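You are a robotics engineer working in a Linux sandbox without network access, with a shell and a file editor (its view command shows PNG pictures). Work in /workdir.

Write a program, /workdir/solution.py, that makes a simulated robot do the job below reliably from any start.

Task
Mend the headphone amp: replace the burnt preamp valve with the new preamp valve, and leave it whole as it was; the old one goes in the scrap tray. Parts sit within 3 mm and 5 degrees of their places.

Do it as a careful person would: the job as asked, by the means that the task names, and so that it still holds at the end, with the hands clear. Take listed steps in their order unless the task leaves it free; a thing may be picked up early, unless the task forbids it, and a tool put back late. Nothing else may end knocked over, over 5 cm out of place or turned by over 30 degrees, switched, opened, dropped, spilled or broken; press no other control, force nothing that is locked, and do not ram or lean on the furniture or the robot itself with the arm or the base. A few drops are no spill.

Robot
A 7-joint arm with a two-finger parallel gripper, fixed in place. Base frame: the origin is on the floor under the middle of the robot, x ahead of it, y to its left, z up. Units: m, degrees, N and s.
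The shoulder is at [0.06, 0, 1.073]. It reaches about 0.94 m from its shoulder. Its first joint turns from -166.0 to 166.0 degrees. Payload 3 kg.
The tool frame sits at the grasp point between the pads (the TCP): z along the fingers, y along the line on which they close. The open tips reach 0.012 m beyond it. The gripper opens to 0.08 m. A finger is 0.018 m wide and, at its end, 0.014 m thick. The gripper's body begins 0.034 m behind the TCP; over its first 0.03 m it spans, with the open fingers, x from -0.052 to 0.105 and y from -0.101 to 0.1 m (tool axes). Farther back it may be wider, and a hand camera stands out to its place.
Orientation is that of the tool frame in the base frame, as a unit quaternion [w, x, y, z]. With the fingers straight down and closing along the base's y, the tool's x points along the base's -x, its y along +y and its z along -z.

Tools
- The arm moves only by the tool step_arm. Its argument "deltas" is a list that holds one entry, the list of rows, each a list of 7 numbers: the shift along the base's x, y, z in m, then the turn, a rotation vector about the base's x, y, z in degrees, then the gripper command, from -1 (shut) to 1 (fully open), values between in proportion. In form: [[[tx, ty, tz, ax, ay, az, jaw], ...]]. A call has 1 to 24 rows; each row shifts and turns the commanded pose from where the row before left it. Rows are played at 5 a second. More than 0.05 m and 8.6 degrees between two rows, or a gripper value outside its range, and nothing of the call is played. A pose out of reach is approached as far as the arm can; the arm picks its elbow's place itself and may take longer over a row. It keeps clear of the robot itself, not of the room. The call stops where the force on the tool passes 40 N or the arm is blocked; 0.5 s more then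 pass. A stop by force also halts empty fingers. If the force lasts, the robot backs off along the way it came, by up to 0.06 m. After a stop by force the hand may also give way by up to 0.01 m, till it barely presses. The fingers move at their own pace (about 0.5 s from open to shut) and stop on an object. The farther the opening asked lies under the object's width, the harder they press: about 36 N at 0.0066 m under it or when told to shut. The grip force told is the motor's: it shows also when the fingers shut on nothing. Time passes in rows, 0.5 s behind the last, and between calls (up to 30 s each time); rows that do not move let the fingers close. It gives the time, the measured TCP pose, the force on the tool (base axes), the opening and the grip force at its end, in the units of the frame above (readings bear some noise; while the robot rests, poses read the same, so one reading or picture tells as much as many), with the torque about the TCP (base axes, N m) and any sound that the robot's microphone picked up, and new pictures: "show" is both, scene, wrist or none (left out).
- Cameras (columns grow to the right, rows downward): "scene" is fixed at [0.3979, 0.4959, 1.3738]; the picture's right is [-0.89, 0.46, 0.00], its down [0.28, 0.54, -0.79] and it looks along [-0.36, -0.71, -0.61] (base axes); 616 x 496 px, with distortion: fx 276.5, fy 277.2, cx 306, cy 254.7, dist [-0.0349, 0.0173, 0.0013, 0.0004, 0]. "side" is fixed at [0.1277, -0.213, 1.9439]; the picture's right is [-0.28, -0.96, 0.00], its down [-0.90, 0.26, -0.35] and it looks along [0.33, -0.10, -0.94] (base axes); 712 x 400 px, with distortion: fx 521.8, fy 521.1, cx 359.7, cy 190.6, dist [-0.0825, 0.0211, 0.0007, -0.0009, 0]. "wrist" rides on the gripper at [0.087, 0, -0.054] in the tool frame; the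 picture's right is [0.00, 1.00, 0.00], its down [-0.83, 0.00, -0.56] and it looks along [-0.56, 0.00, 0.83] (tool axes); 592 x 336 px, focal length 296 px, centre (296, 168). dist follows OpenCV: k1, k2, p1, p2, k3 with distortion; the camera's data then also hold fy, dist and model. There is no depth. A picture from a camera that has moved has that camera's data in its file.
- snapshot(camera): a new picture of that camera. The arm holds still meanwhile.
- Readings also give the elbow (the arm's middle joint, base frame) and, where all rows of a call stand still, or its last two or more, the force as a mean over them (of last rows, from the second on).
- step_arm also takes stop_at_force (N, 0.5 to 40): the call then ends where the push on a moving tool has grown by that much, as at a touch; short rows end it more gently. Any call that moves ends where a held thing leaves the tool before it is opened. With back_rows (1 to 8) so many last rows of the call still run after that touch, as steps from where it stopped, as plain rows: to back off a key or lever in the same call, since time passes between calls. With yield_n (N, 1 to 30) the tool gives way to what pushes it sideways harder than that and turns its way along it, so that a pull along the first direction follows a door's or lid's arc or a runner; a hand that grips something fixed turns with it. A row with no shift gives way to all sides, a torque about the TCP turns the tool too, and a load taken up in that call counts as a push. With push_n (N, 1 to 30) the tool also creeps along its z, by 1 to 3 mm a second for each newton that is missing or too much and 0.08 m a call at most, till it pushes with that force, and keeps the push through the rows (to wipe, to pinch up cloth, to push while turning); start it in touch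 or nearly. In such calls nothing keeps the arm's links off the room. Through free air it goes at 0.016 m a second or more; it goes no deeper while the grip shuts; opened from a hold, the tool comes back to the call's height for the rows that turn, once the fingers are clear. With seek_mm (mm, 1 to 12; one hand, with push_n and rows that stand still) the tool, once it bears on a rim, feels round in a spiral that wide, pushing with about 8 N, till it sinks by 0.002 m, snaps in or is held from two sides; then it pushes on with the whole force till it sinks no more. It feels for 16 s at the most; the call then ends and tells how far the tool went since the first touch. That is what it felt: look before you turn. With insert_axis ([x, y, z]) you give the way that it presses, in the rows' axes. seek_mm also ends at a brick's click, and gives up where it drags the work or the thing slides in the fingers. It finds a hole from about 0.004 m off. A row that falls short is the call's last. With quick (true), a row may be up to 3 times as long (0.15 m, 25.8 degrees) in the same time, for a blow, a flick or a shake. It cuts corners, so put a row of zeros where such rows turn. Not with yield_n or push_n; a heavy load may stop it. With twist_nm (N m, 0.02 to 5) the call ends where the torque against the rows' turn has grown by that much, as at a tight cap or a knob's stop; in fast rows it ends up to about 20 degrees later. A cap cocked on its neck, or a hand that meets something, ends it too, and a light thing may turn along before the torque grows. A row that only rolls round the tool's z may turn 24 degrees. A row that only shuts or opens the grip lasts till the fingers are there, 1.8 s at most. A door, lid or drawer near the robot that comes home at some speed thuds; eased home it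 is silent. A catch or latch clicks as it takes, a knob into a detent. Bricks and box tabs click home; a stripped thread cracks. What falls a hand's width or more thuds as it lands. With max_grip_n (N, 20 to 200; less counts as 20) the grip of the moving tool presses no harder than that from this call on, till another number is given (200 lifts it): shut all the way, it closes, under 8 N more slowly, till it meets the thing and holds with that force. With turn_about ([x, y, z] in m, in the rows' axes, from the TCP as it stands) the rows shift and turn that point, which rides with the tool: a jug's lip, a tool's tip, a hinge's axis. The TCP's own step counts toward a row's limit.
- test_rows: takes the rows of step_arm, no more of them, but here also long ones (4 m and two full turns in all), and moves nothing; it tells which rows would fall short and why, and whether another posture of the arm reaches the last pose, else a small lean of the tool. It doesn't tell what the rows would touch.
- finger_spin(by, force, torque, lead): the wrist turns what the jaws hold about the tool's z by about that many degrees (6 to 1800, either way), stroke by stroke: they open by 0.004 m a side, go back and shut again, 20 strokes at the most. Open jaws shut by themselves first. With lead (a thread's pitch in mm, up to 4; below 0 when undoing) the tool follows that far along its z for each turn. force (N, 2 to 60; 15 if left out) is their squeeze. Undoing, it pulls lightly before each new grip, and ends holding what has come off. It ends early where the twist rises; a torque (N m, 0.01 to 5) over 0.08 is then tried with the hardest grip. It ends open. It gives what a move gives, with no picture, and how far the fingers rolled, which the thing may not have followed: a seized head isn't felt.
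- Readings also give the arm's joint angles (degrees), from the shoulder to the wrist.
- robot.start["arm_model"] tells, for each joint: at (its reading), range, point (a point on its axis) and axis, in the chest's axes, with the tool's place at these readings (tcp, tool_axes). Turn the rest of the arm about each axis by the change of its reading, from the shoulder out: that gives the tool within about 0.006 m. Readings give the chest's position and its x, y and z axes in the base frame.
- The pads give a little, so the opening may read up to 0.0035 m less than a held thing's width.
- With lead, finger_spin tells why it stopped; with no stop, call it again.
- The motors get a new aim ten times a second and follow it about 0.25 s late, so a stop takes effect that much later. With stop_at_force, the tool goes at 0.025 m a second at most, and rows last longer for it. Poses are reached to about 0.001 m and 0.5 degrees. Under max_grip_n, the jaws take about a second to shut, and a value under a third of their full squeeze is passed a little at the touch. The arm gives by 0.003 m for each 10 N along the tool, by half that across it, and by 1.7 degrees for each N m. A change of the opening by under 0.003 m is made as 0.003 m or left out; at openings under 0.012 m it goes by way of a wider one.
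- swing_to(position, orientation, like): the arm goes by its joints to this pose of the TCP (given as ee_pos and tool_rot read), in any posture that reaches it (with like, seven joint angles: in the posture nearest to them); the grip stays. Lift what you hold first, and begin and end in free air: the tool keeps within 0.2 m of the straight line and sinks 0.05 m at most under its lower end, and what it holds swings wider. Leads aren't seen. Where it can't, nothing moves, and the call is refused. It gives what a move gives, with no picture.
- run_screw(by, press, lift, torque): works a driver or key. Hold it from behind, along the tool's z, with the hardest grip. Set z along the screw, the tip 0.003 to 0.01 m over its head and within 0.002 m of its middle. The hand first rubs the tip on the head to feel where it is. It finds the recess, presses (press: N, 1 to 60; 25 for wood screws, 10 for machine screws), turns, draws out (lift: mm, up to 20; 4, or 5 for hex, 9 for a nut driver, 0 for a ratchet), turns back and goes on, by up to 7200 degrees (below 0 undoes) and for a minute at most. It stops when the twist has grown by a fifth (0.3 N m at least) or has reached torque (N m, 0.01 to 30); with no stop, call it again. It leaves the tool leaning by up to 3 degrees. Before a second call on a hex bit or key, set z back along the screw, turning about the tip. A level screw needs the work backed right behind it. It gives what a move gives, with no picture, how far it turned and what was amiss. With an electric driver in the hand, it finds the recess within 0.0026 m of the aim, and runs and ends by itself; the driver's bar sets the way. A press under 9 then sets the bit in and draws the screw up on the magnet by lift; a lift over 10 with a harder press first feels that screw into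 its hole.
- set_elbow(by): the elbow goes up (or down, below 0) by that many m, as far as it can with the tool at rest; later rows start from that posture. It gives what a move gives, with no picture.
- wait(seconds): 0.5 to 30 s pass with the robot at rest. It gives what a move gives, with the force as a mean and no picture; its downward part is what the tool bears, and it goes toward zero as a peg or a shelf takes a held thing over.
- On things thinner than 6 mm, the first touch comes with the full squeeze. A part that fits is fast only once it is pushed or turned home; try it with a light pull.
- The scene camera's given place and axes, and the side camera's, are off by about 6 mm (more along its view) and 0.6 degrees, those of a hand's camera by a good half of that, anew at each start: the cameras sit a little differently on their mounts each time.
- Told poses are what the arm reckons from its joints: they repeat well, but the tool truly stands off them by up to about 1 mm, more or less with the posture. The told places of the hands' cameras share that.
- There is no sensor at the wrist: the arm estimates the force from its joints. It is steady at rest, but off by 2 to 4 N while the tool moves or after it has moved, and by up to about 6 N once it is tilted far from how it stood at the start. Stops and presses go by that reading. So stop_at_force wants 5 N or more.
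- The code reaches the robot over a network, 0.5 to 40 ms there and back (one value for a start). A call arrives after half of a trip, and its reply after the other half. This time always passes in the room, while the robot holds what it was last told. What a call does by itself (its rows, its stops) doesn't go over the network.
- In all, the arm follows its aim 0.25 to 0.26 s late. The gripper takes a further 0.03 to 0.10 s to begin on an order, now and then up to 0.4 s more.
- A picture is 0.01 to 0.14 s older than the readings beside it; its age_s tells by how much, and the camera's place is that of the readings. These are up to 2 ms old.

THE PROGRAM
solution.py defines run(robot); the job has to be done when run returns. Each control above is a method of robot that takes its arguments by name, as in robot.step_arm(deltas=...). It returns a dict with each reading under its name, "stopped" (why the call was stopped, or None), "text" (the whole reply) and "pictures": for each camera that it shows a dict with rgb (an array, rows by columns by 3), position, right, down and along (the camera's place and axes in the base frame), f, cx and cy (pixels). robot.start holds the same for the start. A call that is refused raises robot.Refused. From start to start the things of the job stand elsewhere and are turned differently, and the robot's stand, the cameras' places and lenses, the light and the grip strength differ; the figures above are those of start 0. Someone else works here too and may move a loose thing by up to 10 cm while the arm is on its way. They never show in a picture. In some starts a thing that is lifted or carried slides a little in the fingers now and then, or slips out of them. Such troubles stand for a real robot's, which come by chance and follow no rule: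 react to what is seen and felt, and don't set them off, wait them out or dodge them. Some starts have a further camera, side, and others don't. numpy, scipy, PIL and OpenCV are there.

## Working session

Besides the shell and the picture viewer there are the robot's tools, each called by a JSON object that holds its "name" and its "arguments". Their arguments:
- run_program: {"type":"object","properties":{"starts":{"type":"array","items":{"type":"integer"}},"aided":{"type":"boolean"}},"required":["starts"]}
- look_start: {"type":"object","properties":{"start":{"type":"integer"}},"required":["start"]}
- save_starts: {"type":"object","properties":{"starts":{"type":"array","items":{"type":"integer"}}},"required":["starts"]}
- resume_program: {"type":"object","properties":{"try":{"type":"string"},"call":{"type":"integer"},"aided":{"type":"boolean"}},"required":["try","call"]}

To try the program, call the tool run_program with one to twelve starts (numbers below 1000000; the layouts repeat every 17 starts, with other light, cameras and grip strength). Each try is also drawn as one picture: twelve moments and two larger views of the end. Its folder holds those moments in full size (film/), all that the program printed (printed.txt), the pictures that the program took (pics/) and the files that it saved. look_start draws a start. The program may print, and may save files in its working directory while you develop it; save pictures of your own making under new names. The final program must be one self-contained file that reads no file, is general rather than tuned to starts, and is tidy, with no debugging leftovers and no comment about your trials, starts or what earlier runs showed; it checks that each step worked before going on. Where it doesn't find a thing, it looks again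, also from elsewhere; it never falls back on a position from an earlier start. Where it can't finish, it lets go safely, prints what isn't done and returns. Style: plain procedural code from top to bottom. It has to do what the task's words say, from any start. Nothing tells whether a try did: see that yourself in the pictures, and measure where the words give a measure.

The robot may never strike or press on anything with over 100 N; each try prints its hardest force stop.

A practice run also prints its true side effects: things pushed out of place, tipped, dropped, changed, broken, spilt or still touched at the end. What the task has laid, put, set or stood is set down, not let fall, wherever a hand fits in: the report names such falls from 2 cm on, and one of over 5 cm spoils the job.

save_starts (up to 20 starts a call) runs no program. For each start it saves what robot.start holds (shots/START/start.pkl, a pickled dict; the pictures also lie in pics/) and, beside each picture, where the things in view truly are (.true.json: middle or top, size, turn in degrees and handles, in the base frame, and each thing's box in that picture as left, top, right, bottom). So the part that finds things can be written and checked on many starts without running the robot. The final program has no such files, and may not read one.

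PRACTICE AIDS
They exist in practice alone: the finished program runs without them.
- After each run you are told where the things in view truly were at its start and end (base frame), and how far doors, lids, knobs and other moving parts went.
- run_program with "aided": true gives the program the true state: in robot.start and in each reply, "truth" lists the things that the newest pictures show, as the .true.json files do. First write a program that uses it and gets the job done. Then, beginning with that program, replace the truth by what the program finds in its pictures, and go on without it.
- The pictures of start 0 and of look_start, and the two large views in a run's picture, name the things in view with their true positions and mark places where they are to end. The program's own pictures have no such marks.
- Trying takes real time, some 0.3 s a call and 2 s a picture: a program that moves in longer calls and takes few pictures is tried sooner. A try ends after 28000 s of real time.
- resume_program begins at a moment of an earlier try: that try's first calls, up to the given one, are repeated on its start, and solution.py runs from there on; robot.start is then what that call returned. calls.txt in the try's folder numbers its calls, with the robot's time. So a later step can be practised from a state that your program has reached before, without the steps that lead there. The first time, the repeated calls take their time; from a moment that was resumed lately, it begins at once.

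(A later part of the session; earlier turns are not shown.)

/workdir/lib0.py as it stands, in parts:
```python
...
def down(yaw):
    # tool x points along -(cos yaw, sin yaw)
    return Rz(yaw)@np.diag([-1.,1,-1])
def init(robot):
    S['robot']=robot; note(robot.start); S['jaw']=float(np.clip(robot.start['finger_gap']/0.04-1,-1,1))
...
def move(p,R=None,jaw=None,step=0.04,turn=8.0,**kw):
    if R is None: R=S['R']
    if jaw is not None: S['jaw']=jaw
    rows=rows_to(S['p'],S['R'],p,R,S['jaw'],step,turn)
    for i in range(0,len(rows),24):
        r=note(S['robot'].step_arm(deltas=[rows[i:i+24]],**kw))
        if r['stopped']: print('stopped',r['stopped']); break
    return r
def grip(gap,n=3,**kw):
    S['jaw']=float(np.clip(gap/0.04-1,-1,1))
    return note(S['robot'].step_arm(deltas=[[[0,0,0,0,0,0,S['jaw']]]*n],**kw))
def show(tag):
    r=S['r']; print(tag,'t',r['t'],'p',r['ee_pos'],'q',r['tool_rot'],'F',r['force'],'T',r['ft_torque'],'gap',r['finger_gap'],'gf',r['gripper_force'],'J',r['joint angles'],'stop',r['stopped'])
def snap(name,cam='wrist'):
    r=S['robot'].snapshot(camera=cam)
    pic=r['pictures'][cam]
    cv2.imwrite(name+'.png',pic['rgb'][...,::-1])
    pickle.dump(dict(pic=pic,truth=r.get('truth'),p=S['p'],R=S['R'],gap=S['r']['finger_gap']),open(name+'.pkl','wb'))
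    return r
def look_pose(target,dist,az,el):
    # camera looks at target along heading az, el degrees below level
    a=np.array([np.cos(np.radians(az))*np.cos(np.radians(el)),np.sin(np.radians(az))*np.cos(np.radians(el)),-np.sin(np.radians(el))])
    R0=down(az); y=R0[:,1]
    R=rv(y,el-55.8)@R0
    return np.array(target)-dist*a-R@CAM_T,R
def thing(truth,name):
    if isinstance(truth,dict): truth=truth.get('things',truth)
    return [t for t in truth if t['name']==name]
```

{"name": "run_program", "arguments": {"starts": [3], "aided": true}}

```text
start 3: the program ran to its end; ended at 29 s after 22 calls; force stops 0; side effects: none; picture: runs/002_start3/film.png
truly, at the start (base frame, m): headphone amp middle [0.47, -0.503, 0.786], turned -103.0 degrees; valve shield middle [0.45, -0.498, 0.823], turned -103.0 degrees; valve guard middle [0.45, -0.498, 0.845], turned -103.0 degrees; power valve middle [0.462, -0.447, 0.829], turned -103.0 degrees; power valve middle [0.439, -0.549, 0.829], turned -103.0 degrees; new preamp valve middle [0.5, -0.252, 0.758], turned -43.0 degrees; burnt preamp valve middle [0.45, -0.498, 0.821], turned -103.0 degrees; scrap tray inside top [0.553, -0.12, 0.744], turned -91.0 degrees; valve board middle [0.535, -0.239, 0.749], turned -92.0 degrees; scrap tray middle [0.553, -0.12, 0.752], turned -91.0 degrees
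truly, at the end (base frame, m): headphone amp middle [0.47, -0.503, 0.786], turned -103.0 degrees; valve shield middle [0.45, -0.498, 0.823], turned -103.0 degrees; valve guard middle [0.45, -0.498, 0.845], turned -103.0 degrees; power valve middle [0.462, -0.447, 0.829], turned -103.0 degrees; power valve middle [0.439, -0.549, 0.829], turned -103.0 degrees; new preamp valve middle [0.5, -0.252, 0.758], turned -43.0 degrees; burnt preamp valve middle [0.45, -0.498, 0.821], turned -103.0 degrees; scrap tray inside top [0.553, -0.12, 0.744], turned -91.0 degrees; valve board middle [0.535, -0.239, 0.749], turned -92.0 degrees
truly, parts that move: toaster browning dial turns from 0 (shut) to 250 (open) degrees: 100 at the start, 100 to 100 on the way, 100 at the end; toaster lever slides from 0 (shut) to 76 (open) mm: -0 at the start, -0 to -0 on the way, -0 at the end; kitchen scale tare button slides from 0 (shut) to 2 (open) mm: -0 at the start, -0 to -0 on the way, -0 at the end
ot_top_z': [0.745, 0.772]}, {'name': 'burnt preamp valve', 'centre': [0.45, -0.498, 0.821], 'size': [0.022, 0.021, 0.06], 'yaw': -103.0, 'tilt': 0, 'foot_top_z': [0.791, 0.851]}, {'name': 'scrap tray inside', 'top': [0.553, -0.12, 0.744], 'size': [0.102, 0.092], 'yaw': -91.0}, {'name': 'valve board', 'centre': [0.535, -0.239, 0.749], 'size': [0.09, 0.09, 0.018], 'yaw': -92.0, 'tilt': 0, 'foot_top_z': [0.74, 0.758]}, {'name': 'scrap tray', 'centre': [0.553, -0.12, 0.752], 'size': [0.11, 0.1, 0.025], 'yaw': -91.0, 'tilt': 0, 'foot_top_z': [0.74, 0.765]}]
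card t 3.8 p [0.7775, -0.0004, 1.0706] q [0.093, 0.002, 0.996, 0.001] F [-1.2, -1.7, -0.8] T [0.25, 0.02, -0.16] gap 0.0799 gf 0.0 J [-5.2, 24.5, 6.3, 87.8, -3.1, 57.1, 1.9] stop None
taken
dict_keys(['stopped', 'text', 'taken', 'truth', 'pictures'])
nv t 8.3 p [0.5026, -0.2519, 0.872] q [-0.123, -0.001, 0.992, 0.001] F [-2.4, 1.6, 1.0] T [-0.14, -0.28, 0.0] gap 0.0799 gf 0.1 J [-22.3, 17.3, -5.7, 126.1, -6.4, 49.5, -23.3] stop None
nv t 10.5 p [0.5016, -0.2495, 0.8355] q [-0.031, -0.5, 0.865, -0.022] F [-1.3, 0.7, 1.2] T [-0.12, -0.04, -0.11] gap 0.0799 gf 0.0 J [-31.8, 17.6, 2.4, 135.9, -11.3, 26.6, -79.4] stop None
nv t 14.2 p [0.5012, -0.254, 0.8374] q [-0.028, 0.501, 0.865, 0.017] F [-0.7, -0.4, -0.6] T [0.23, -0.09, -0.07] gap 0.0799 gf 0.1 J [-16.8, 18.8, -12.7, 133.1, 11.6, 32.3, 21.3] stop None
amp t 18.1 p [0.4096, -0.489, 1.0015] q [-0.04, 0.112, 0.993, 0.008] F [-0.9, -0.1, 1.2] T [0.06, 0.03, -0.03] gap 0.0799 gf 0.0 J [-30.4, 16.5, -25.2, 108.4, 4.7, 60.5, -44.5] stop None
amp t 19.4 p [0.4899, -0.5067, 0.9722] q [-0.291, 0.111, 0.95, 0.029] F [-1.7, 1.1, 1.8] T [-0.12, -0.3, 0.03] gap 0.0799 gf 0.0 J [-31.6, 50.3, -21.7, 59.0, -3.5, 100.6, -36.5] stop None
amp t 21.6 p [0.356, -0.4771, 0.9626] q [0.181, 0.107, 0.978, -0.02] F [-1.7, -1.0, 0.0] T [0.32, 0.06, -0.07] gap 0.0799 gf 0.2 J [-42.5, 6.5, -17.3, 131.9, 33.8, 31.8, -74.4] stop None
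amp t 23.3 p [0.4106, -0.4346, 0.9777] q [0.081, 0.486, 0.869, -0.047] F [-1.0, -2.1, 1.6] T [0.23, -0.09, -0.16] gap 0.0799 gf 0.1 J [-30.0, 4.7, -20.9, 131.3, 0.0, 33.7, 7.8] stop None
amp t 25.1 p [0.4688, -0.4189, 0.9845] q [0.058, 0.778, 0.621, -0.073] F [-1.6, -1.8, 0.7] T [0.1, -0.02, 0.01] gap 0.0799 gf 0.0 J [-21.8, 10.4, -22.6, 121.4, -7.6, 43.7, 64.1] stop None
amp t 29.0 p [0.3874, -0.5382, 0.9783] q [0.09, -0.276, 0.956, 0.029] F [-0.3, -0.2, 0.3] T [0.09, 0.09, -0.15] gap 0.0799 gf 0.0 J [-53.4, 20.2, -8.5, 105.5, 16.4, 56.7, -103.0] stop None
```

```bash
cd /workdir; ls runs/002_start3 runs/002_start3/*/; cat runs/002_start3/calls.txt | cut -c1-200 | head -8; cat > mont.py <<'E'
import sys, cv2, numpy as np
out=sys.argv[1]; cols=int(sys.argv[2]); sc=float(sys.argv[3]); ims=[]
for f in sys.argv[4:]:
    im=cv2.imread(f); im=cv2.resize(im,None,fx=sc,fy=sc,interpolation=cv2.INTER_CUBIC if sc>1 else cv2.INTER_AREA)
    cv2.putText(im,'/'.join(f.split('/')[-2:])[-34:],(5,16),0,.5,(0,255,255),1); ims.append(im)
h=max(i.shape[0] for i in ims); w=max(i.shape[1] for i in ims)
ims=[np.pad(i,((0,h-i.shape[0]),(0,w-i.shape[1]),(0,0))) for i in ims]
while len(ims)%cols: ims.append(np.zeros_like(ims[0]))
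cv2.imwrite(out,np.vstack([np.hstack(ims[i:i+cols]) for i in range(0,len(ims),cols)]))
E
D=runs/002_start3; python3 mont.py tmp/a.png 1 2.5 $D/card.png; python3 mont.py tmp/b.png 2 1.6 $D/amp?.png;  python3 mont.py tmp/c.png 2 1.6 $D/nv?.png
```

```text
runs/002_start3:
amp0.pkl
amp0.png
amp1.pkl
amp1.png
amp2.pkl
amp2.png
amp3.pkl
amp3.png
amp4.pkl
amp4.png
amp5.pkl
amp5.png
calls.txt
card.pkl
card.png
film
film.png
nv0.pkl
nv0.png
nv1.pkl
nv1.png
nv2.pkl
nv2.png
pics
printed.txt
solution.py

runs/002_start3/film/:
00_0s.png
01_0s.png
02_7s.png
03_7s.png
04_14s.png
05_14s.png
06_19s.png
07_19s.png
08_25s.png
09_25s.png
10_29s.png
11_29s.png

runs/002_start3/pics/:
000_scene.json
000_scene.png
000_side.json
000_side.png
000_wrist.json
000_wrist.png
002_wrist.json
002_wrist.png
006_wrist.json
006_wrist.png
008_wrist.json
008_wrist.png
011_wrist.json
011_wrist.png
014_wrist.json
014_wrist.png
017_wrist.json
017_wrist.png
019_wrist.json
019_wrist.png
021_wrist.json
021_wrist.png
024_wrist.json
024_wrist.png
026_wrist.json
026_wrist.png
1 3.8 s step_arm
2 3.8 s snapshot
3 7.1 s step_arm
4 8.3 s step_arm
5 8.4 s snapshot
6 10.5 s step_arm
7 10.5 s snapshot
8 14.2 s step_arm
```

View /workdir/tmp/a.png

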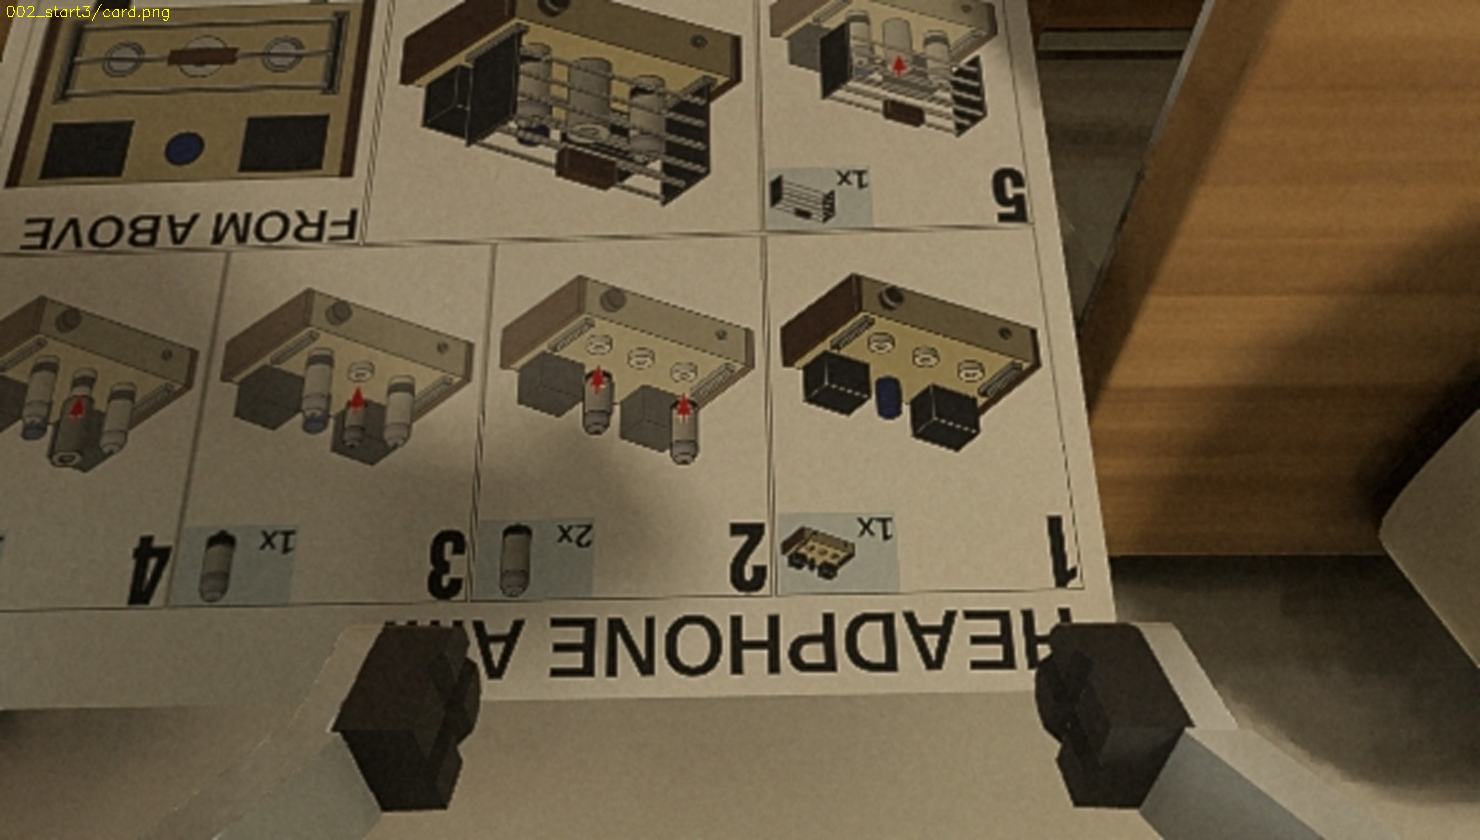

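View /workdir/tmp/b.png

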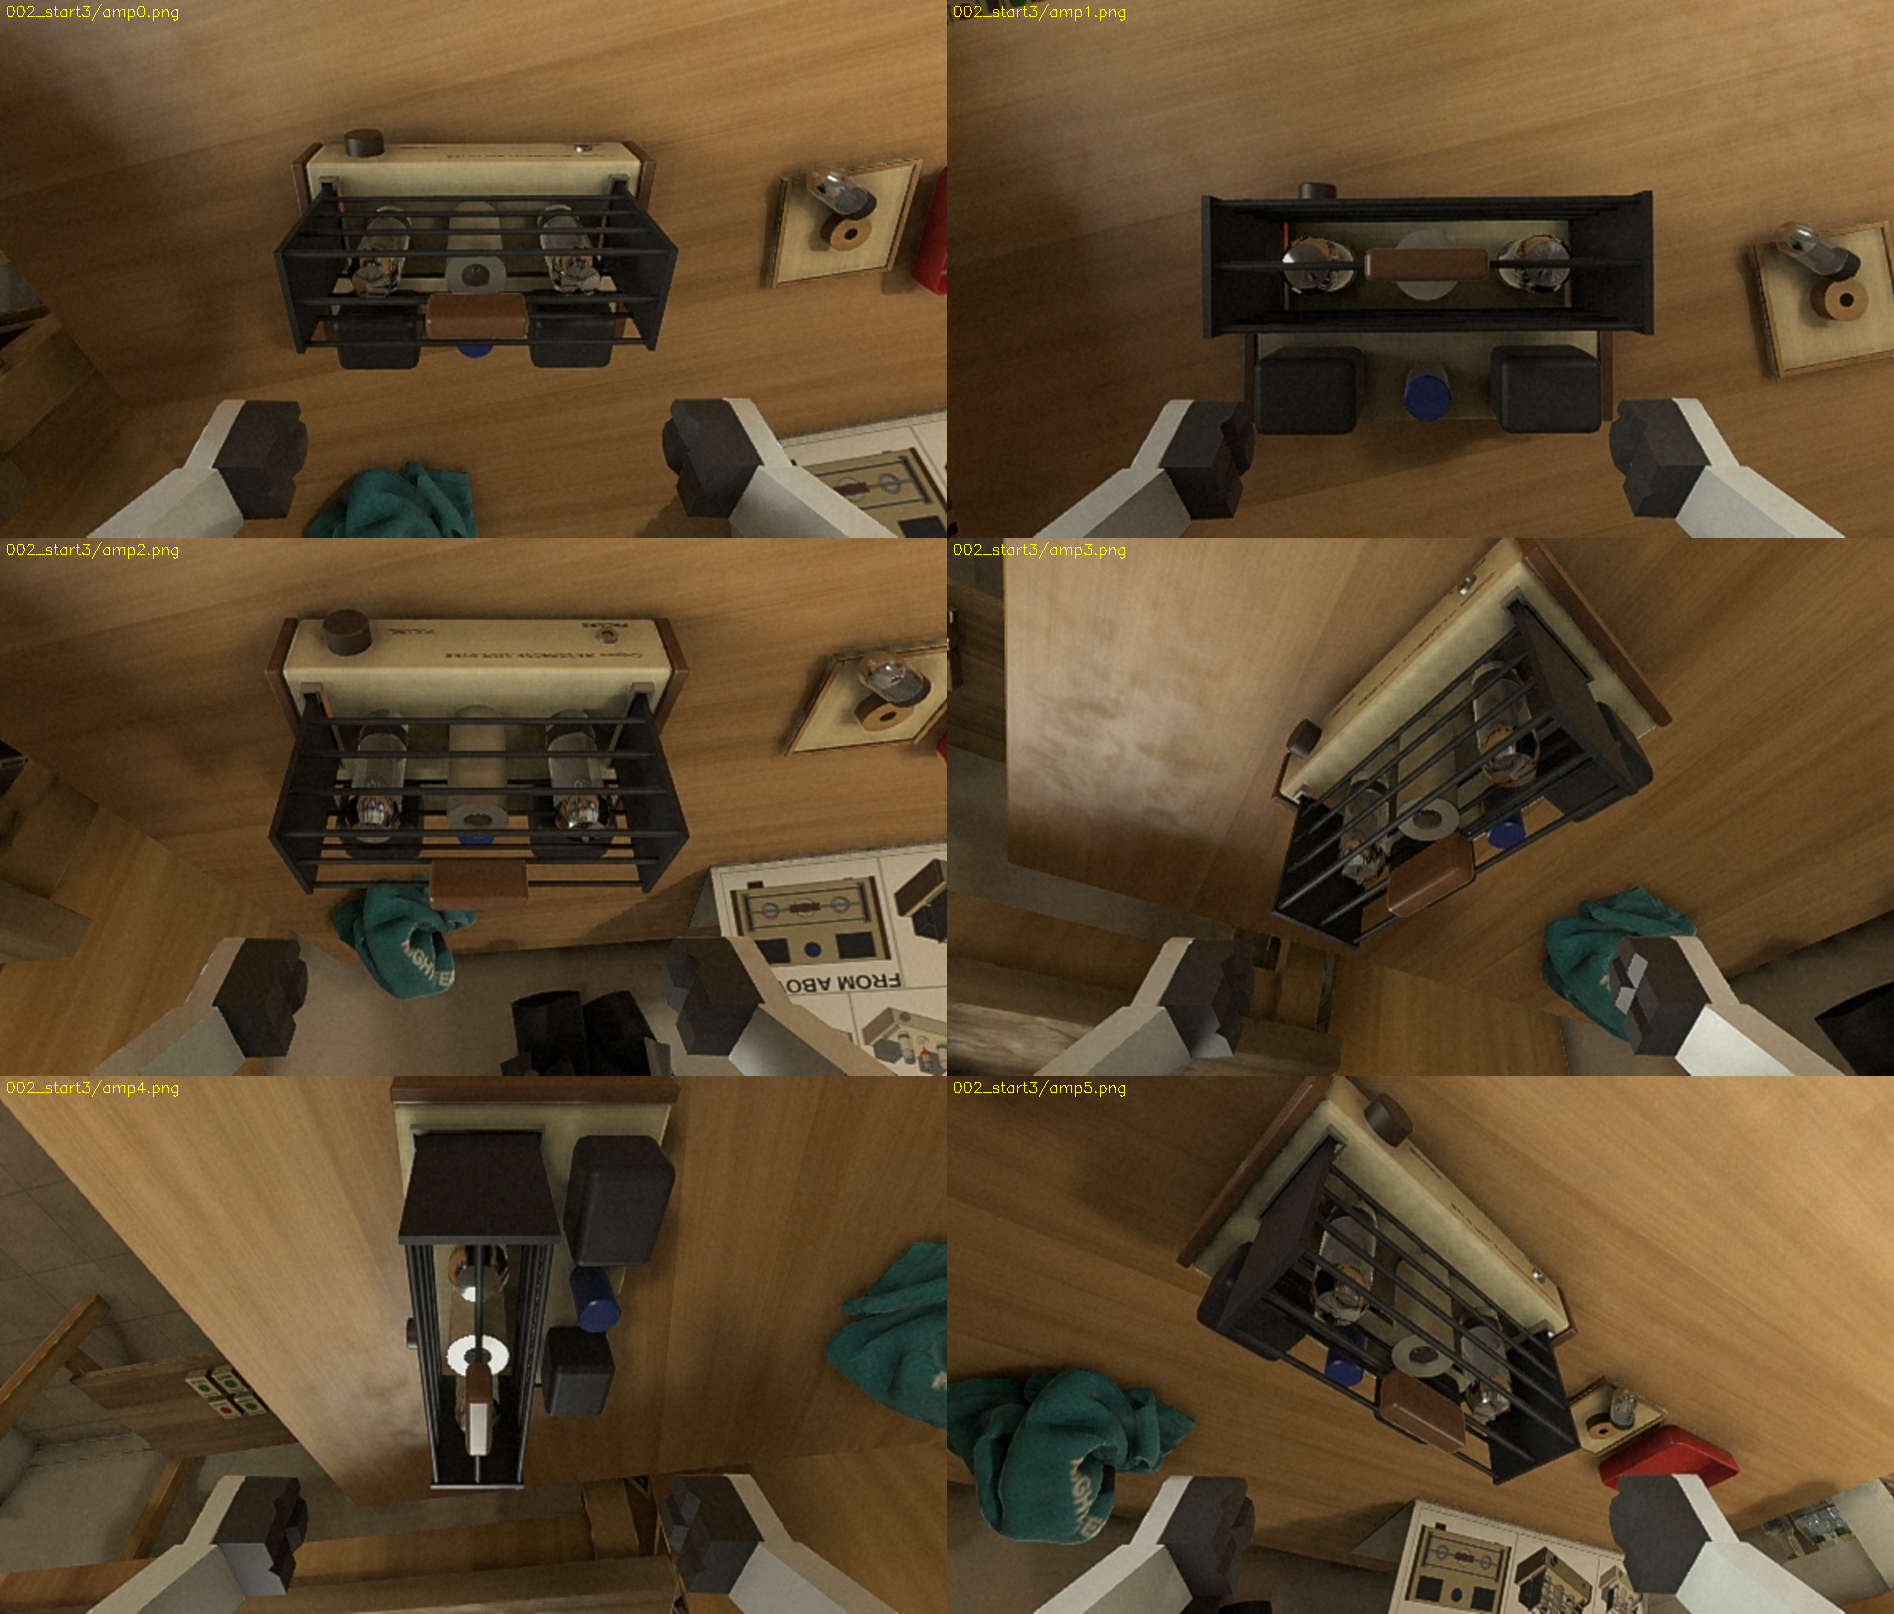

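View /workdir/tmp/c.png

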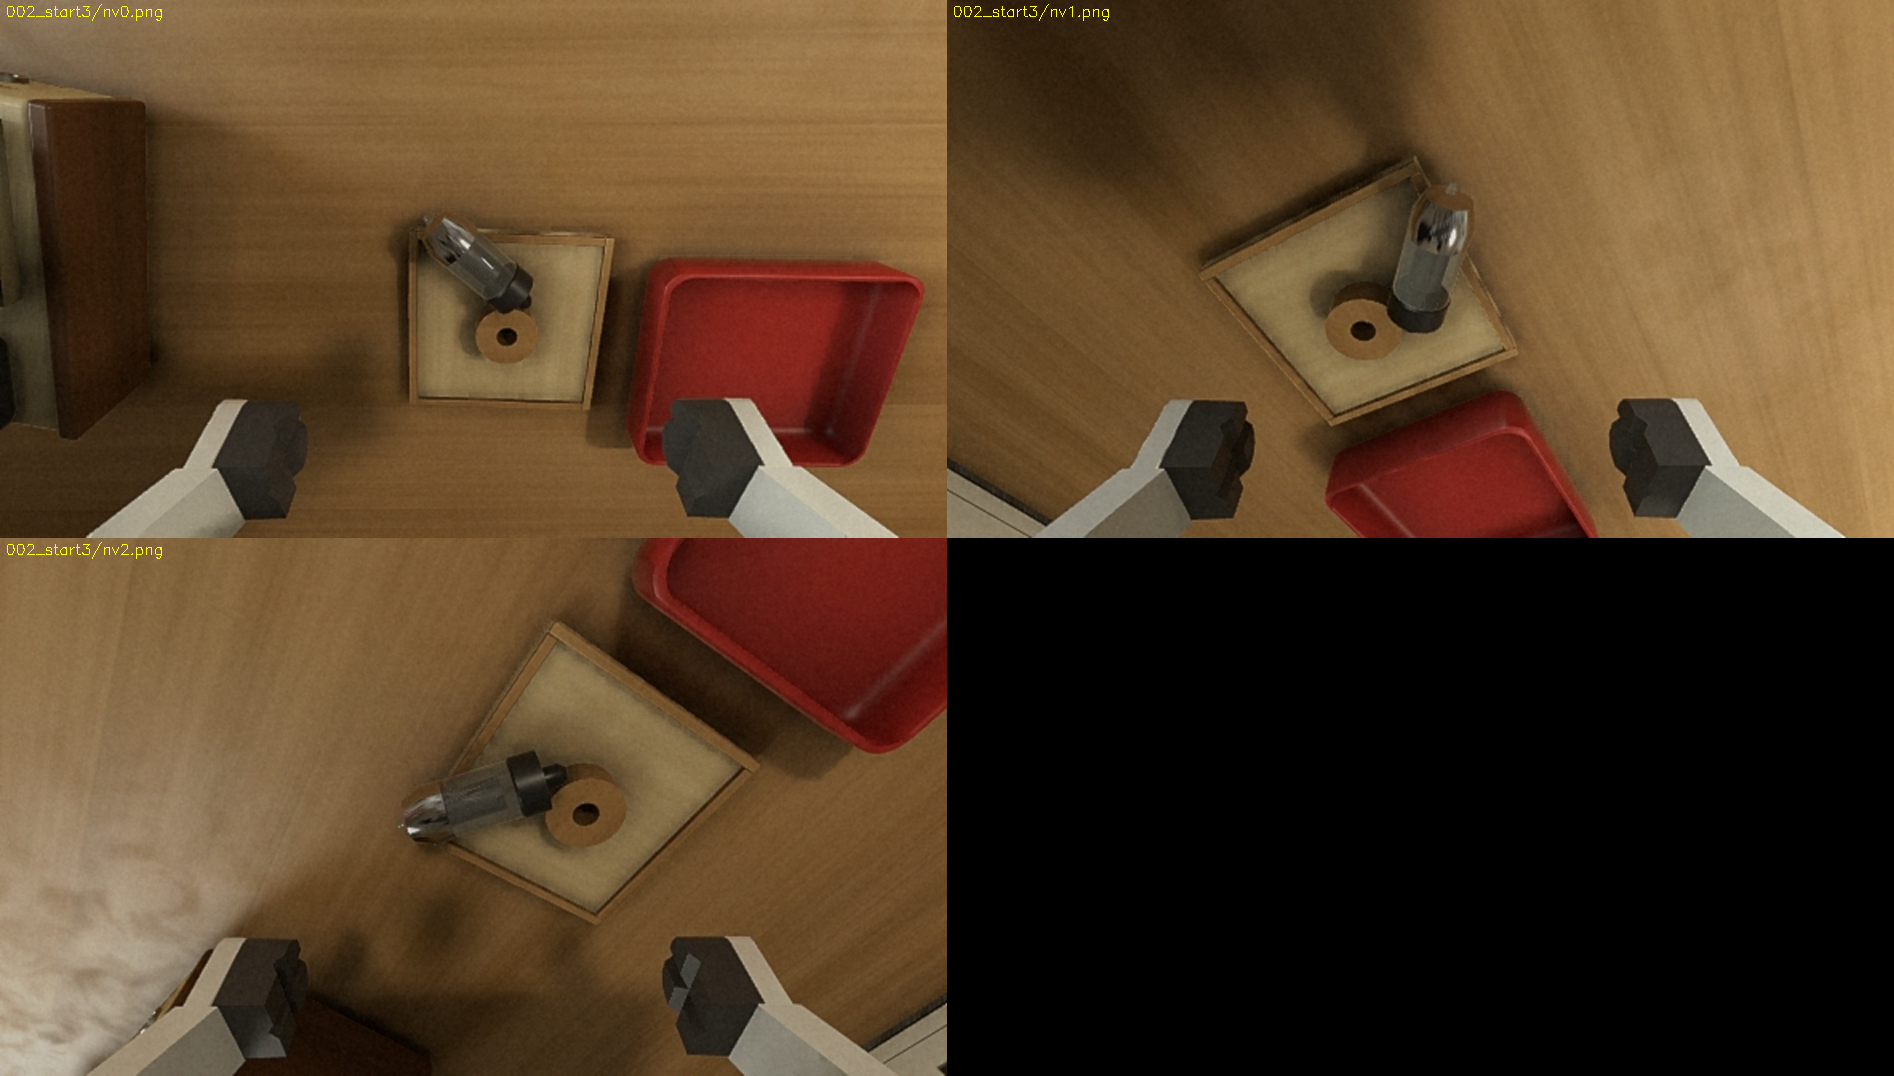

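```bash
cd /workdir; python3 -c "
import cv2
im=cv2.imread('runs/002_start3/film.png'); print(im.shape); print(cv2.imread('runs/002_start3/film/04_14s.png').shape)
"; cat runs/002_start3/pics/006_wrist.json; python3 - <<'E'
import pickle,numpy as np
for s in range(17):
    st=pickle.load(open(f'/workdir/shots/{s}/start.pkl','rb')); w=st['pictures']['wrist']
    print(s,st['chest position'],st['arm_model']['point'][0],w['f'],w['cx'],w['cy'],w.get('dist'),np.round(np.array(w['position'])-st['ee_pos'],4),np.round(w['along'],3),st['joint angles'], np.round(st['pictures']['scene']['position'],2))
E
```

```text
(1000, 1280, 3)
(400, 640, 3)
{"position": [0.4311, -0.2519, 0.9452], "right": [-0.0012, 1.0, 0.0015], "down": [0.9389, 0.0006, 0.3442], "along": [0.3442, 0.0019, -0.9389], "f": 295.5, "cx": 296.0, "cy": 168.0, "age_s": 0.013}0 [0.0001, -0.0001, 1.0732] [0.06, 0.0, 0.0] 295.5 296.0 168.0 None [-0.0864  0.0005  0.0535] [ 0.562  0.    -0.827] [-84.0, -13.1, -3.1, 121.7, -0.7, 71.4, -86.7] [0.4  0.5  1.37]
1 [-0.0001, -0.0, 1.0732] [0.06, 0.0, 0.0] 295.5 296.0 168.0 None [-0.0863 -0.0004  0.0536] [ 0.562 -0.001 -0.827] [31.0, -14.1, 1.1, 133.1, 0.3, 60.9, 32.0] [ 0.05 -0.65  1.37]
2 [0.0, -0.0001, 1.0729] [0.06, 0.0, 0.0] 295.5 296.0 168.0 None [-0.0864  0.0006  0.0536] [ 0.562  0.001 -0.827] [41.6, -19.7, 0.6, 136.4, 0.2, 63.3, 42.0] [ 0.4  -0.64  1.37]
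3 [-0.0001, -0.0, 1.0729] [0.06, 0.0, 0.0] 295.5 296.0 168.0 None [-0.0872  0.0003  0.0534] [ 0.562 -0.    -0.827] [-24.2, -26.8, -10.0, 133.8, -4.7, 72.7, -31.7] [0.05 0.5  1.37]
4 [-0.0001, 0.0002, 1.0731] [0.06, 0.0, 0.0] 295.5 296.0 168.0 None [-0.0866  0.0007  0.0537] [ 0.562 -0.001 -0.827] [2.3, -29.9, 1.1, 138.8, 0.6, 71.1, 3.0] [0.05 0.65 1.37]
5 [-0.0, 0.0002, 1.0731] [0.06, 0.0, 0.0] 295.5 296.0 168.0 None [-0.0867  0.0007  0.0536] [ 0.562 -0.002 -0.827] [-16.6, -24.0, -1.3, 133.0, -0.6, 71.0, -17.7] [ 0.22 -0.65  1.37]
6 [-0.0001, 0.0001, 1.0731] [0.06, 0.0, 0.0] 295.5 296.0 168.0 None [-0.0863  0.0006  0.0534] [ 0.562  0.    -0.827] [3.7, -28.1, -46.4, 135.4, -21.8, 66.4, -29.9] [0.05 0.5  1.37]
7 [0.0001, -0.0, 1.073] [0.06, 0.0, 0.0] 295.5 296.0 168.0 None [-0.0861  0.0004  0.0538] [ 0.561 -0.002 -0.828] [28.9, -17.3, 1.2, 129.0, 0.4, 68.3, 30.0] [ 0.22 -0.49  1.37]
8 [0.0, -0.0, 1.073] [0.06, 0.0, 0.0] 295.5 296.0 168.0 None [-0.0871  0.      0.0537] [ 0.563 -0.002 -0.826] [2.0, -20.3, 1.3, 126.8, 0.4, 73.5, 3.1] [ 0.05 -0.65  1.53]
9 [0.0001, 0.0001, 1.073] [0.06, 0.0, 0.0] 295.5 296.0 168.0 None [-0.0862  0.0006  0.0535] [ 0.562 -0.    -0.827] [-11.7, -19.9, -15.2, 123.8, -5.3, 75.6, -24.7] [0.4  0.65 1.53]
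10 [0.0001, -0.0001, 1.073] [0.06, 0.0, 0.0] 295.5 296.0 168.0 None [-0.086  -0.0001  0.0536] [ 0.562  0.    -0.827] [48.6, -17.9, 0.8, 133.0, 0.3, 64.9, 49.2] [ 0.05 -0.65  1.54]
11 [-0.0002, 0.0, 1.0731] [0.06, 0.0, 0.0] 295.5 296.0 168.0 None [-0.0861 -0.0005  0.0535] [ 0.563  0.002 -0.826] [-0.8, -42.6, -2.7, 141.1, -1.9, 81.5, -2.5] [ 0.05 -0.65  1.37]
12 [0.0001, 0.0001, 1.0731] [0.06, 0.0, 0.0] 295.5 296.0 168.0 None [-0.087   0.      0.0536] [ 0.56   0.001 -0.828] [-11.5, -22.7, -19.2, 130.5, -7.7, 71.4, -26.8] [ 0.22 -0.65  1.38]
13 [0.0001, -0.0, 1.073] [0.06, 0.0, 0.0] 295.5 296.0 168.0 None [-0.0861  0.0003  0.0539] [ 0.56  -0.    -0.828] [-26.6, -29.0, -18.1, 130.3, -8.9, 77.8, -40.6] [ 0.05 -0.5   1.53]
14 [0.0, 0.0, 1.073] [0.06, 0.0, 0.0] 295.5 296.0 168.0 None [-0.0868  0.0002  0.0534] [ 0.562  0.    -0.827] [77.2, -14.7, 0.4, 125.9, 0.1, 68.8, 77.6] [0.4  0.65 1.37]
15 [-0.0001, 0.0001, 1.0731] [0.06, 0.0, 0.0] 295.5 296.0 168.0 None [-0.0864  0.0002  0.0538] [ 0.563  0.    -0.827] [-26.6, -33.6, -1.8, 143.9, -1.0, 69.7, -27.7] [0.05 0.5  1.37]
16 [-0.0002, -0.0002, 1.0732] [0.06, 0.0, 0.0] 295.5 296.0 168.0 None [-0.0872  0.      0.0539] [ 0.561  0.    -0.828] [40.8, -21.1, 0.1, 132.9, 0.1, 68.2, 41.0] [ 0.05 -0.65  1.54]
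```

View /workdir/runs/002_start3/film.png

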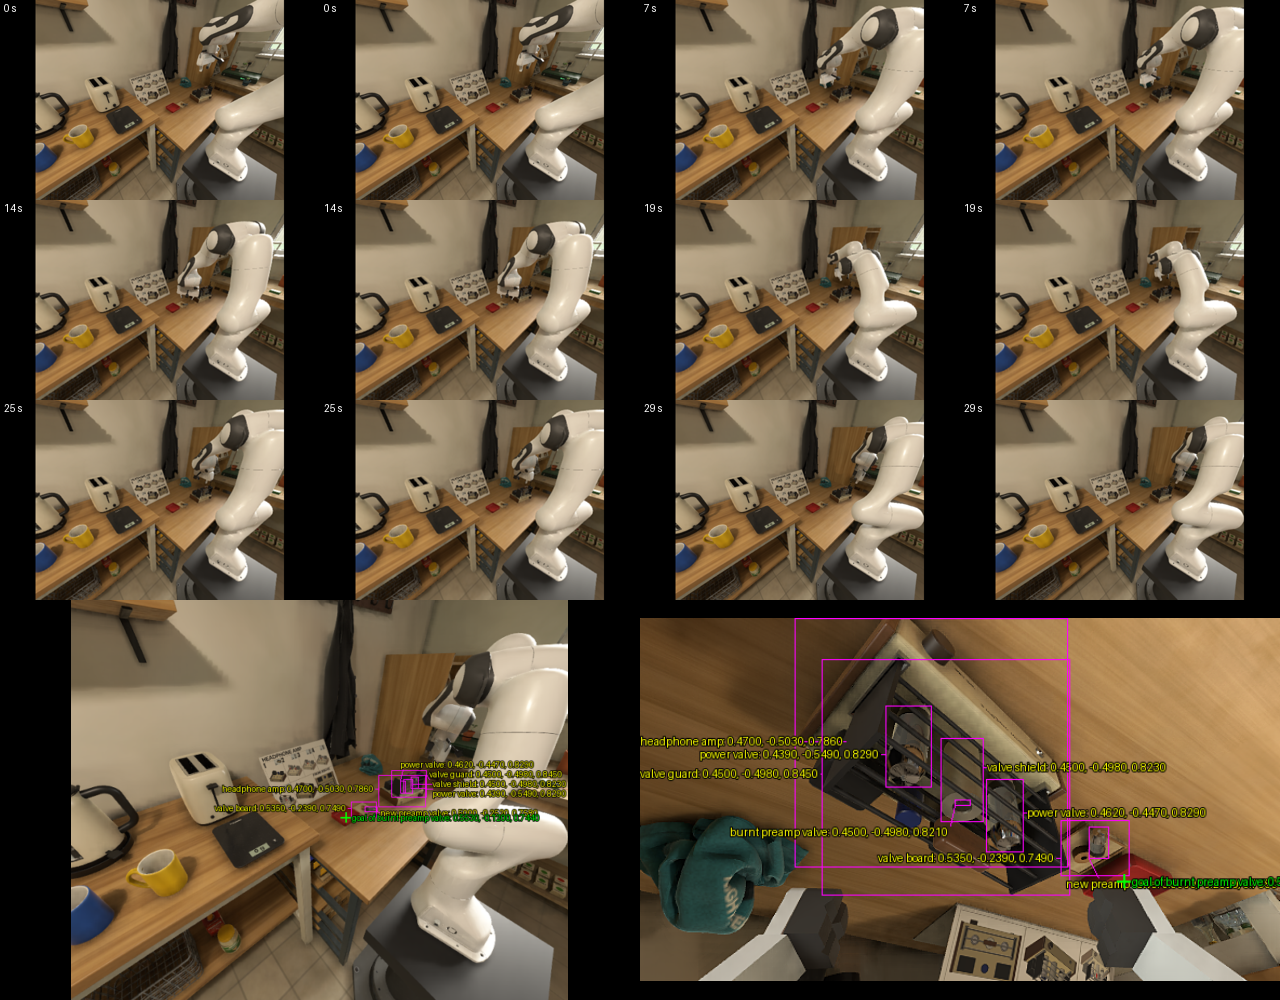

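```bash
cd /workdir; cat lib0.py > solution.py; cat >> solution.py <<'E'
def views(tag,c,lst):
    for i,(az,el,d) in enumerate(lst):
        p,R=look_pose(c,d,az,el); move(p,R); show(tag); snap(f'{tag}{i}')
def run(robot):
    init(robot)
    T=robot.start['truth']
    amp=thing(T,'valve guard')[0]; c=np.array(amp['centre']); yaw=amp['yaw']
    P=lambda z,c=c: np.array([c[0],c[1],z])
    R=down(yaw)
    move(P(1.0),R,jaw=0.0); snap('g_above')
    move(P(0.92),R); snap('g_near'); move(P(0.892),R,stop_at_force=10); show('at handle')
    grip(0.0,5,max_grip_n=40); show('gripped'); snap('g_grip')
    for z in (0.894,0.897,0.902,0.91,0.93): move(P(z),R); show('lift')
    move(P(1.0),R); show('lifted'); snap('g_held'); 
    g=np.array([0.33,-0.28]); move(P(1.0,g),R); move(P(0.86,g),R); move(P(0.83,g),R,stop_at_force=6); show('guard down')
    grip(0.05); move(P(1.0,g),R); snap('g_put')
    move(P(1.0),R,jaw=1)
    views('s',P(0.81),[(yaw+90,60,.18),(yaw+90,35,.18),(yaw+45,45,.18),(yaw,56,.2),(yaw+135,45,.18),(yaw+180,56,.2)])
    move(P(0.95),R,jaw=0.3); move(P(0.88),R); snap('s_near'); move(P(0.843),R,stop_at_force=10); show('at shield')
    grip(0.0,5,max_grip_n=30); show('gripped'); snap('s_grip')
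    for z in (0.845,0.848,0.853,0.86,0.88): move(P(z),R); show('lift')
    move(P(0.95),R); show('lifted'); snap('s_held')
    s=np.array([0.63,-0.36]); move(P(0.95,s),R); move(P(0.81,s),R); move(P(0.78,s),R,stop_at_force=6); show('shield down')
    grip(0.06); move(P(0.95,s),R); snap('s_put')
    move(P(0.97),R,jaw=1)
    views('v',P(0.82),[(yaw+90,60,.17),(yaw+90,25,.17),(yaw+45,45,.17),(yaw+135,45,.17)])
    move(P(0.95),R,jaw=0.2); move(P(0.87),R); snap('v_near'); move(P(0.838),R,stop_at_force=10); show('at valve')
    grip(0.0,5,max_grip_n=30); show('gripped'); snap('v_grip')
    for z in (0.839,0.840,0.842,0.845,0.85,0.86): move(P(z),R); show('lift')
    move(P(0.95),R); show('lifted'); snap('v_held')
    views('k',P(0.80),[(yaw+90,60,.2),(yaw+90,35,.2),(yaw+45,45,.2),(yaw+135,45,.2)])
E
```

```text
(no output)
```

{"name": "run_program", "arguments": {"starts": [3], "aided": true}}

```text
start 3: the program ran to its end; ended at 83 s after 83 calls; force stops 0; side effects: headamp shield is still touched; picture: runs/003_start3/film.png
truly, at the start (base frame, m): headphone amp middle [0.47, -0.503, 0.786], turned -103.0 degrees; valve shield middle [0.45, -0.498, 0.823], turned -103.0 degrees; valve guard middle [0.45, -0.498, 0.845], turned -103.0 degrees; power valve middle [0.462, -0.447, 0.829], turned -103.0 degrees; power valve middle [0.439, -0.549, 0.829], turned -103.0 degrees; new preamp valve middle [0.5, -0.252, 0.758], turned -43.0 degrees; burnt preamp valve middle [0.45, -0.498, 0.821], turned -103.0 degrees; scrap tray inside top [0.553, -0.12, 0.744], turned -91.0 degrees; valve board middle [0.535, -0.239, 0.749], turned -92.0 degrees; scrap tray middle [0.553, -0.12, 0.752], turned -91.0 degrees
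truly, at the end (base frame, m): headphone amp middle [0.47, -0.503, 0.786], turned -103.0 degrees; valve shield middle [0.414, -0.519, 0.891], turned 32.0 degrees; valve guard middle [0.33, -0.28, 0.795], turned -103.0 degrees; power valve middle [0.462, -0.447, 0.829], turned -103.0 degrees; power valve middle [0.439, -0.549, 0.829], turned -103.0 degrees; new preamp valve middle [0.5, -0.252, 0.758], turned -43.0 degrees; burnt preamp valve middle [0.45, -0.498, 0.821], turned -103.0 degrees; scrap tray inside top [0.553, -0.12, 0.744], turned -91.0 degrees; valve board middle [0.535, -0.239, 0.749], turned -92.0 degrees; teal band t-shirt middle [0.813, -0.671, 0.772], its own corners (two of the hem, then the upper outer ends) [[0.734, -0.675, 0.741], [0.806, -0.667, 0.741], [0.862, -0.769, 0.741], [0.758, -0.594, 0.741]], the middle of its top edge [0.897, -0.693, 0.745], 21% lying open
] stop None
at valve t 67.1 p [0.4501, -0.4979, 0.8377] q [-0.001, 0.783, 0.622, -0.001] F [-1.3, 0.5, 0.9] T [-0.03, -0.05, -0.08] gap 0.0478 gf 0.1 J [-110.5, 69.9, 72.5, 103.1, -73.1, 69.5, 89.3] stop None
gripped t 68.8 p [0.4502, -0.4978, 0.8376] q [-0.001, 0.783, 0.622, -0.001] F [-1.3, 0.4, 1.0] T [-0.03, -0.05, -0.08] gap 0.0305 gf 28.0 J [-110.5, 69.9, 72.4, 103.1, -73.1, 69.5, 89.3] stop None
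lift t 69.5 p [0.4496, -0.4985, 0.8393] q [-0.001, 0.783, 0.622, -0.001] F [0.0, 1.0, 0.2] T [0.1, -0.02, -0.1] gap 0.0305 gf 27.9 J [-110.9, 70.6, 73.2, 103.0, -73.8, 70.2, 89.4] stop None
lift t 70.2 p [0.4505, -0.4977, 0.8402] q [-0.001, 0.783, 0.622, -0.001] F [-1.1, 0.5, -0.3] T [0.01, -0.04, -0.13] gap 0.0305 gf 28.5 J [-110.8, 70.5, 73.3, 103.1, -73.7, 70.3, 89.5] stop None
lift t 71.0 p [0.4494, -0.4983, 0.8423] q [0.003, 0.783, 0.622, 0.0] F [-0.7, 0.6, -1.1] T [0.02, 0.07, -0.08] gap 0.0305 gf 28.4 J [-111.2, 70.3, 73.4, 103.5, -73.9, 69.9, 89.5] stop None
lift t 71.7 p [0.4504, -0.4975, 0.8448] q [-0.003, 0.783, 0.623, 0.003] F [-1.0, 0.7, -1.0] T [0.09, -0.07, -0.06] gap 0.0305 gf 28.0 J [-111.1, 70.3, 73.7, 103.1, -72.9, 70.5, 89.1] stop None
lift t 72.4 p [0.4498, -0.4979, 0.85] q [0.004, 0.781, 0.625, -0.004] F [-0.9, 0.9, -0.9] T [0.09, -0.01, -0.21] gap 0.0305 gf 27.8 J [-111.3, 69.4, 73.9, 103.7, -73.3, 70.3, 89.3] stop None
lift t 73.1 p [0.4496, -0.4983, 0.8597] q [-0.002, 0.784, 0.621, 0.001] F [-0.5, 1.4, -0.8] T [-0.06, 0.12, -0.22] gap 0.0305 gf 28.1 J [-111.5, 68.8, 74.6, 103.3, -71.7, 71.3, 89.0] stop None
lifted t 74.2 p [0.4502, -0.4978, 0.9501] q [-0.002, 0.781, 0.624, 0.001] F [-0.6, 0.2, -0.1] T [-0.03, 0.04, -0.14] gap 0.0305 gf 28.6 J [-113.9, 63.9, 82.7, 102.2, -65.4, 78.3, 86.8] stop None
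k t 77.2 p [0.4331, -0.4948, 0.9125] q [-0.037, 0.114, 0.993, 0.006] F [1.2, 0.0, 0.4] T [0.02, 0.16, -0.05] gap 0.0305 gf 27.9 J [-114.4, 72.2, 84.6, 102.8, -73.6, 85.4, -0.7] stop None
k t 78.5 p [0.389, -0.4826, 0.8956] q [0.18, 0.11, 0.977, -0.023] F [-1.8, -3.3, 0.8] T [0.47, 0.01, 0.01] gap 0.0305 gf 27.7 J [-136.7, 81.9, 84.9, 123.6, -86.0, 60.4, -0.9] stop None
k t 80.2 p [0.425, -0.4601, 0.9045] q [0.082, 0.482, 0.871, -0.042] F [-1.9, -2.2, 0.5] T [0.32, 0.05, -0.08] gap 0.0305 gf 27.7 J [-125.5, 72.0, 85.4, 120.4, -85.0, 70.4, 53.0] stop None
k t 83.2 p [0.4107, -0.5213, 0.9046] q [0.092, -0.27, 0.958, 0.025] F [-1.7, -0.8, 1.2] T [0.14, 0.01, -0.01] gap 0.0305 gf 27.6 J [-122.9, 83.0, 88.5, 104.2, -75.0, 79.8, -51.5] stop None
```

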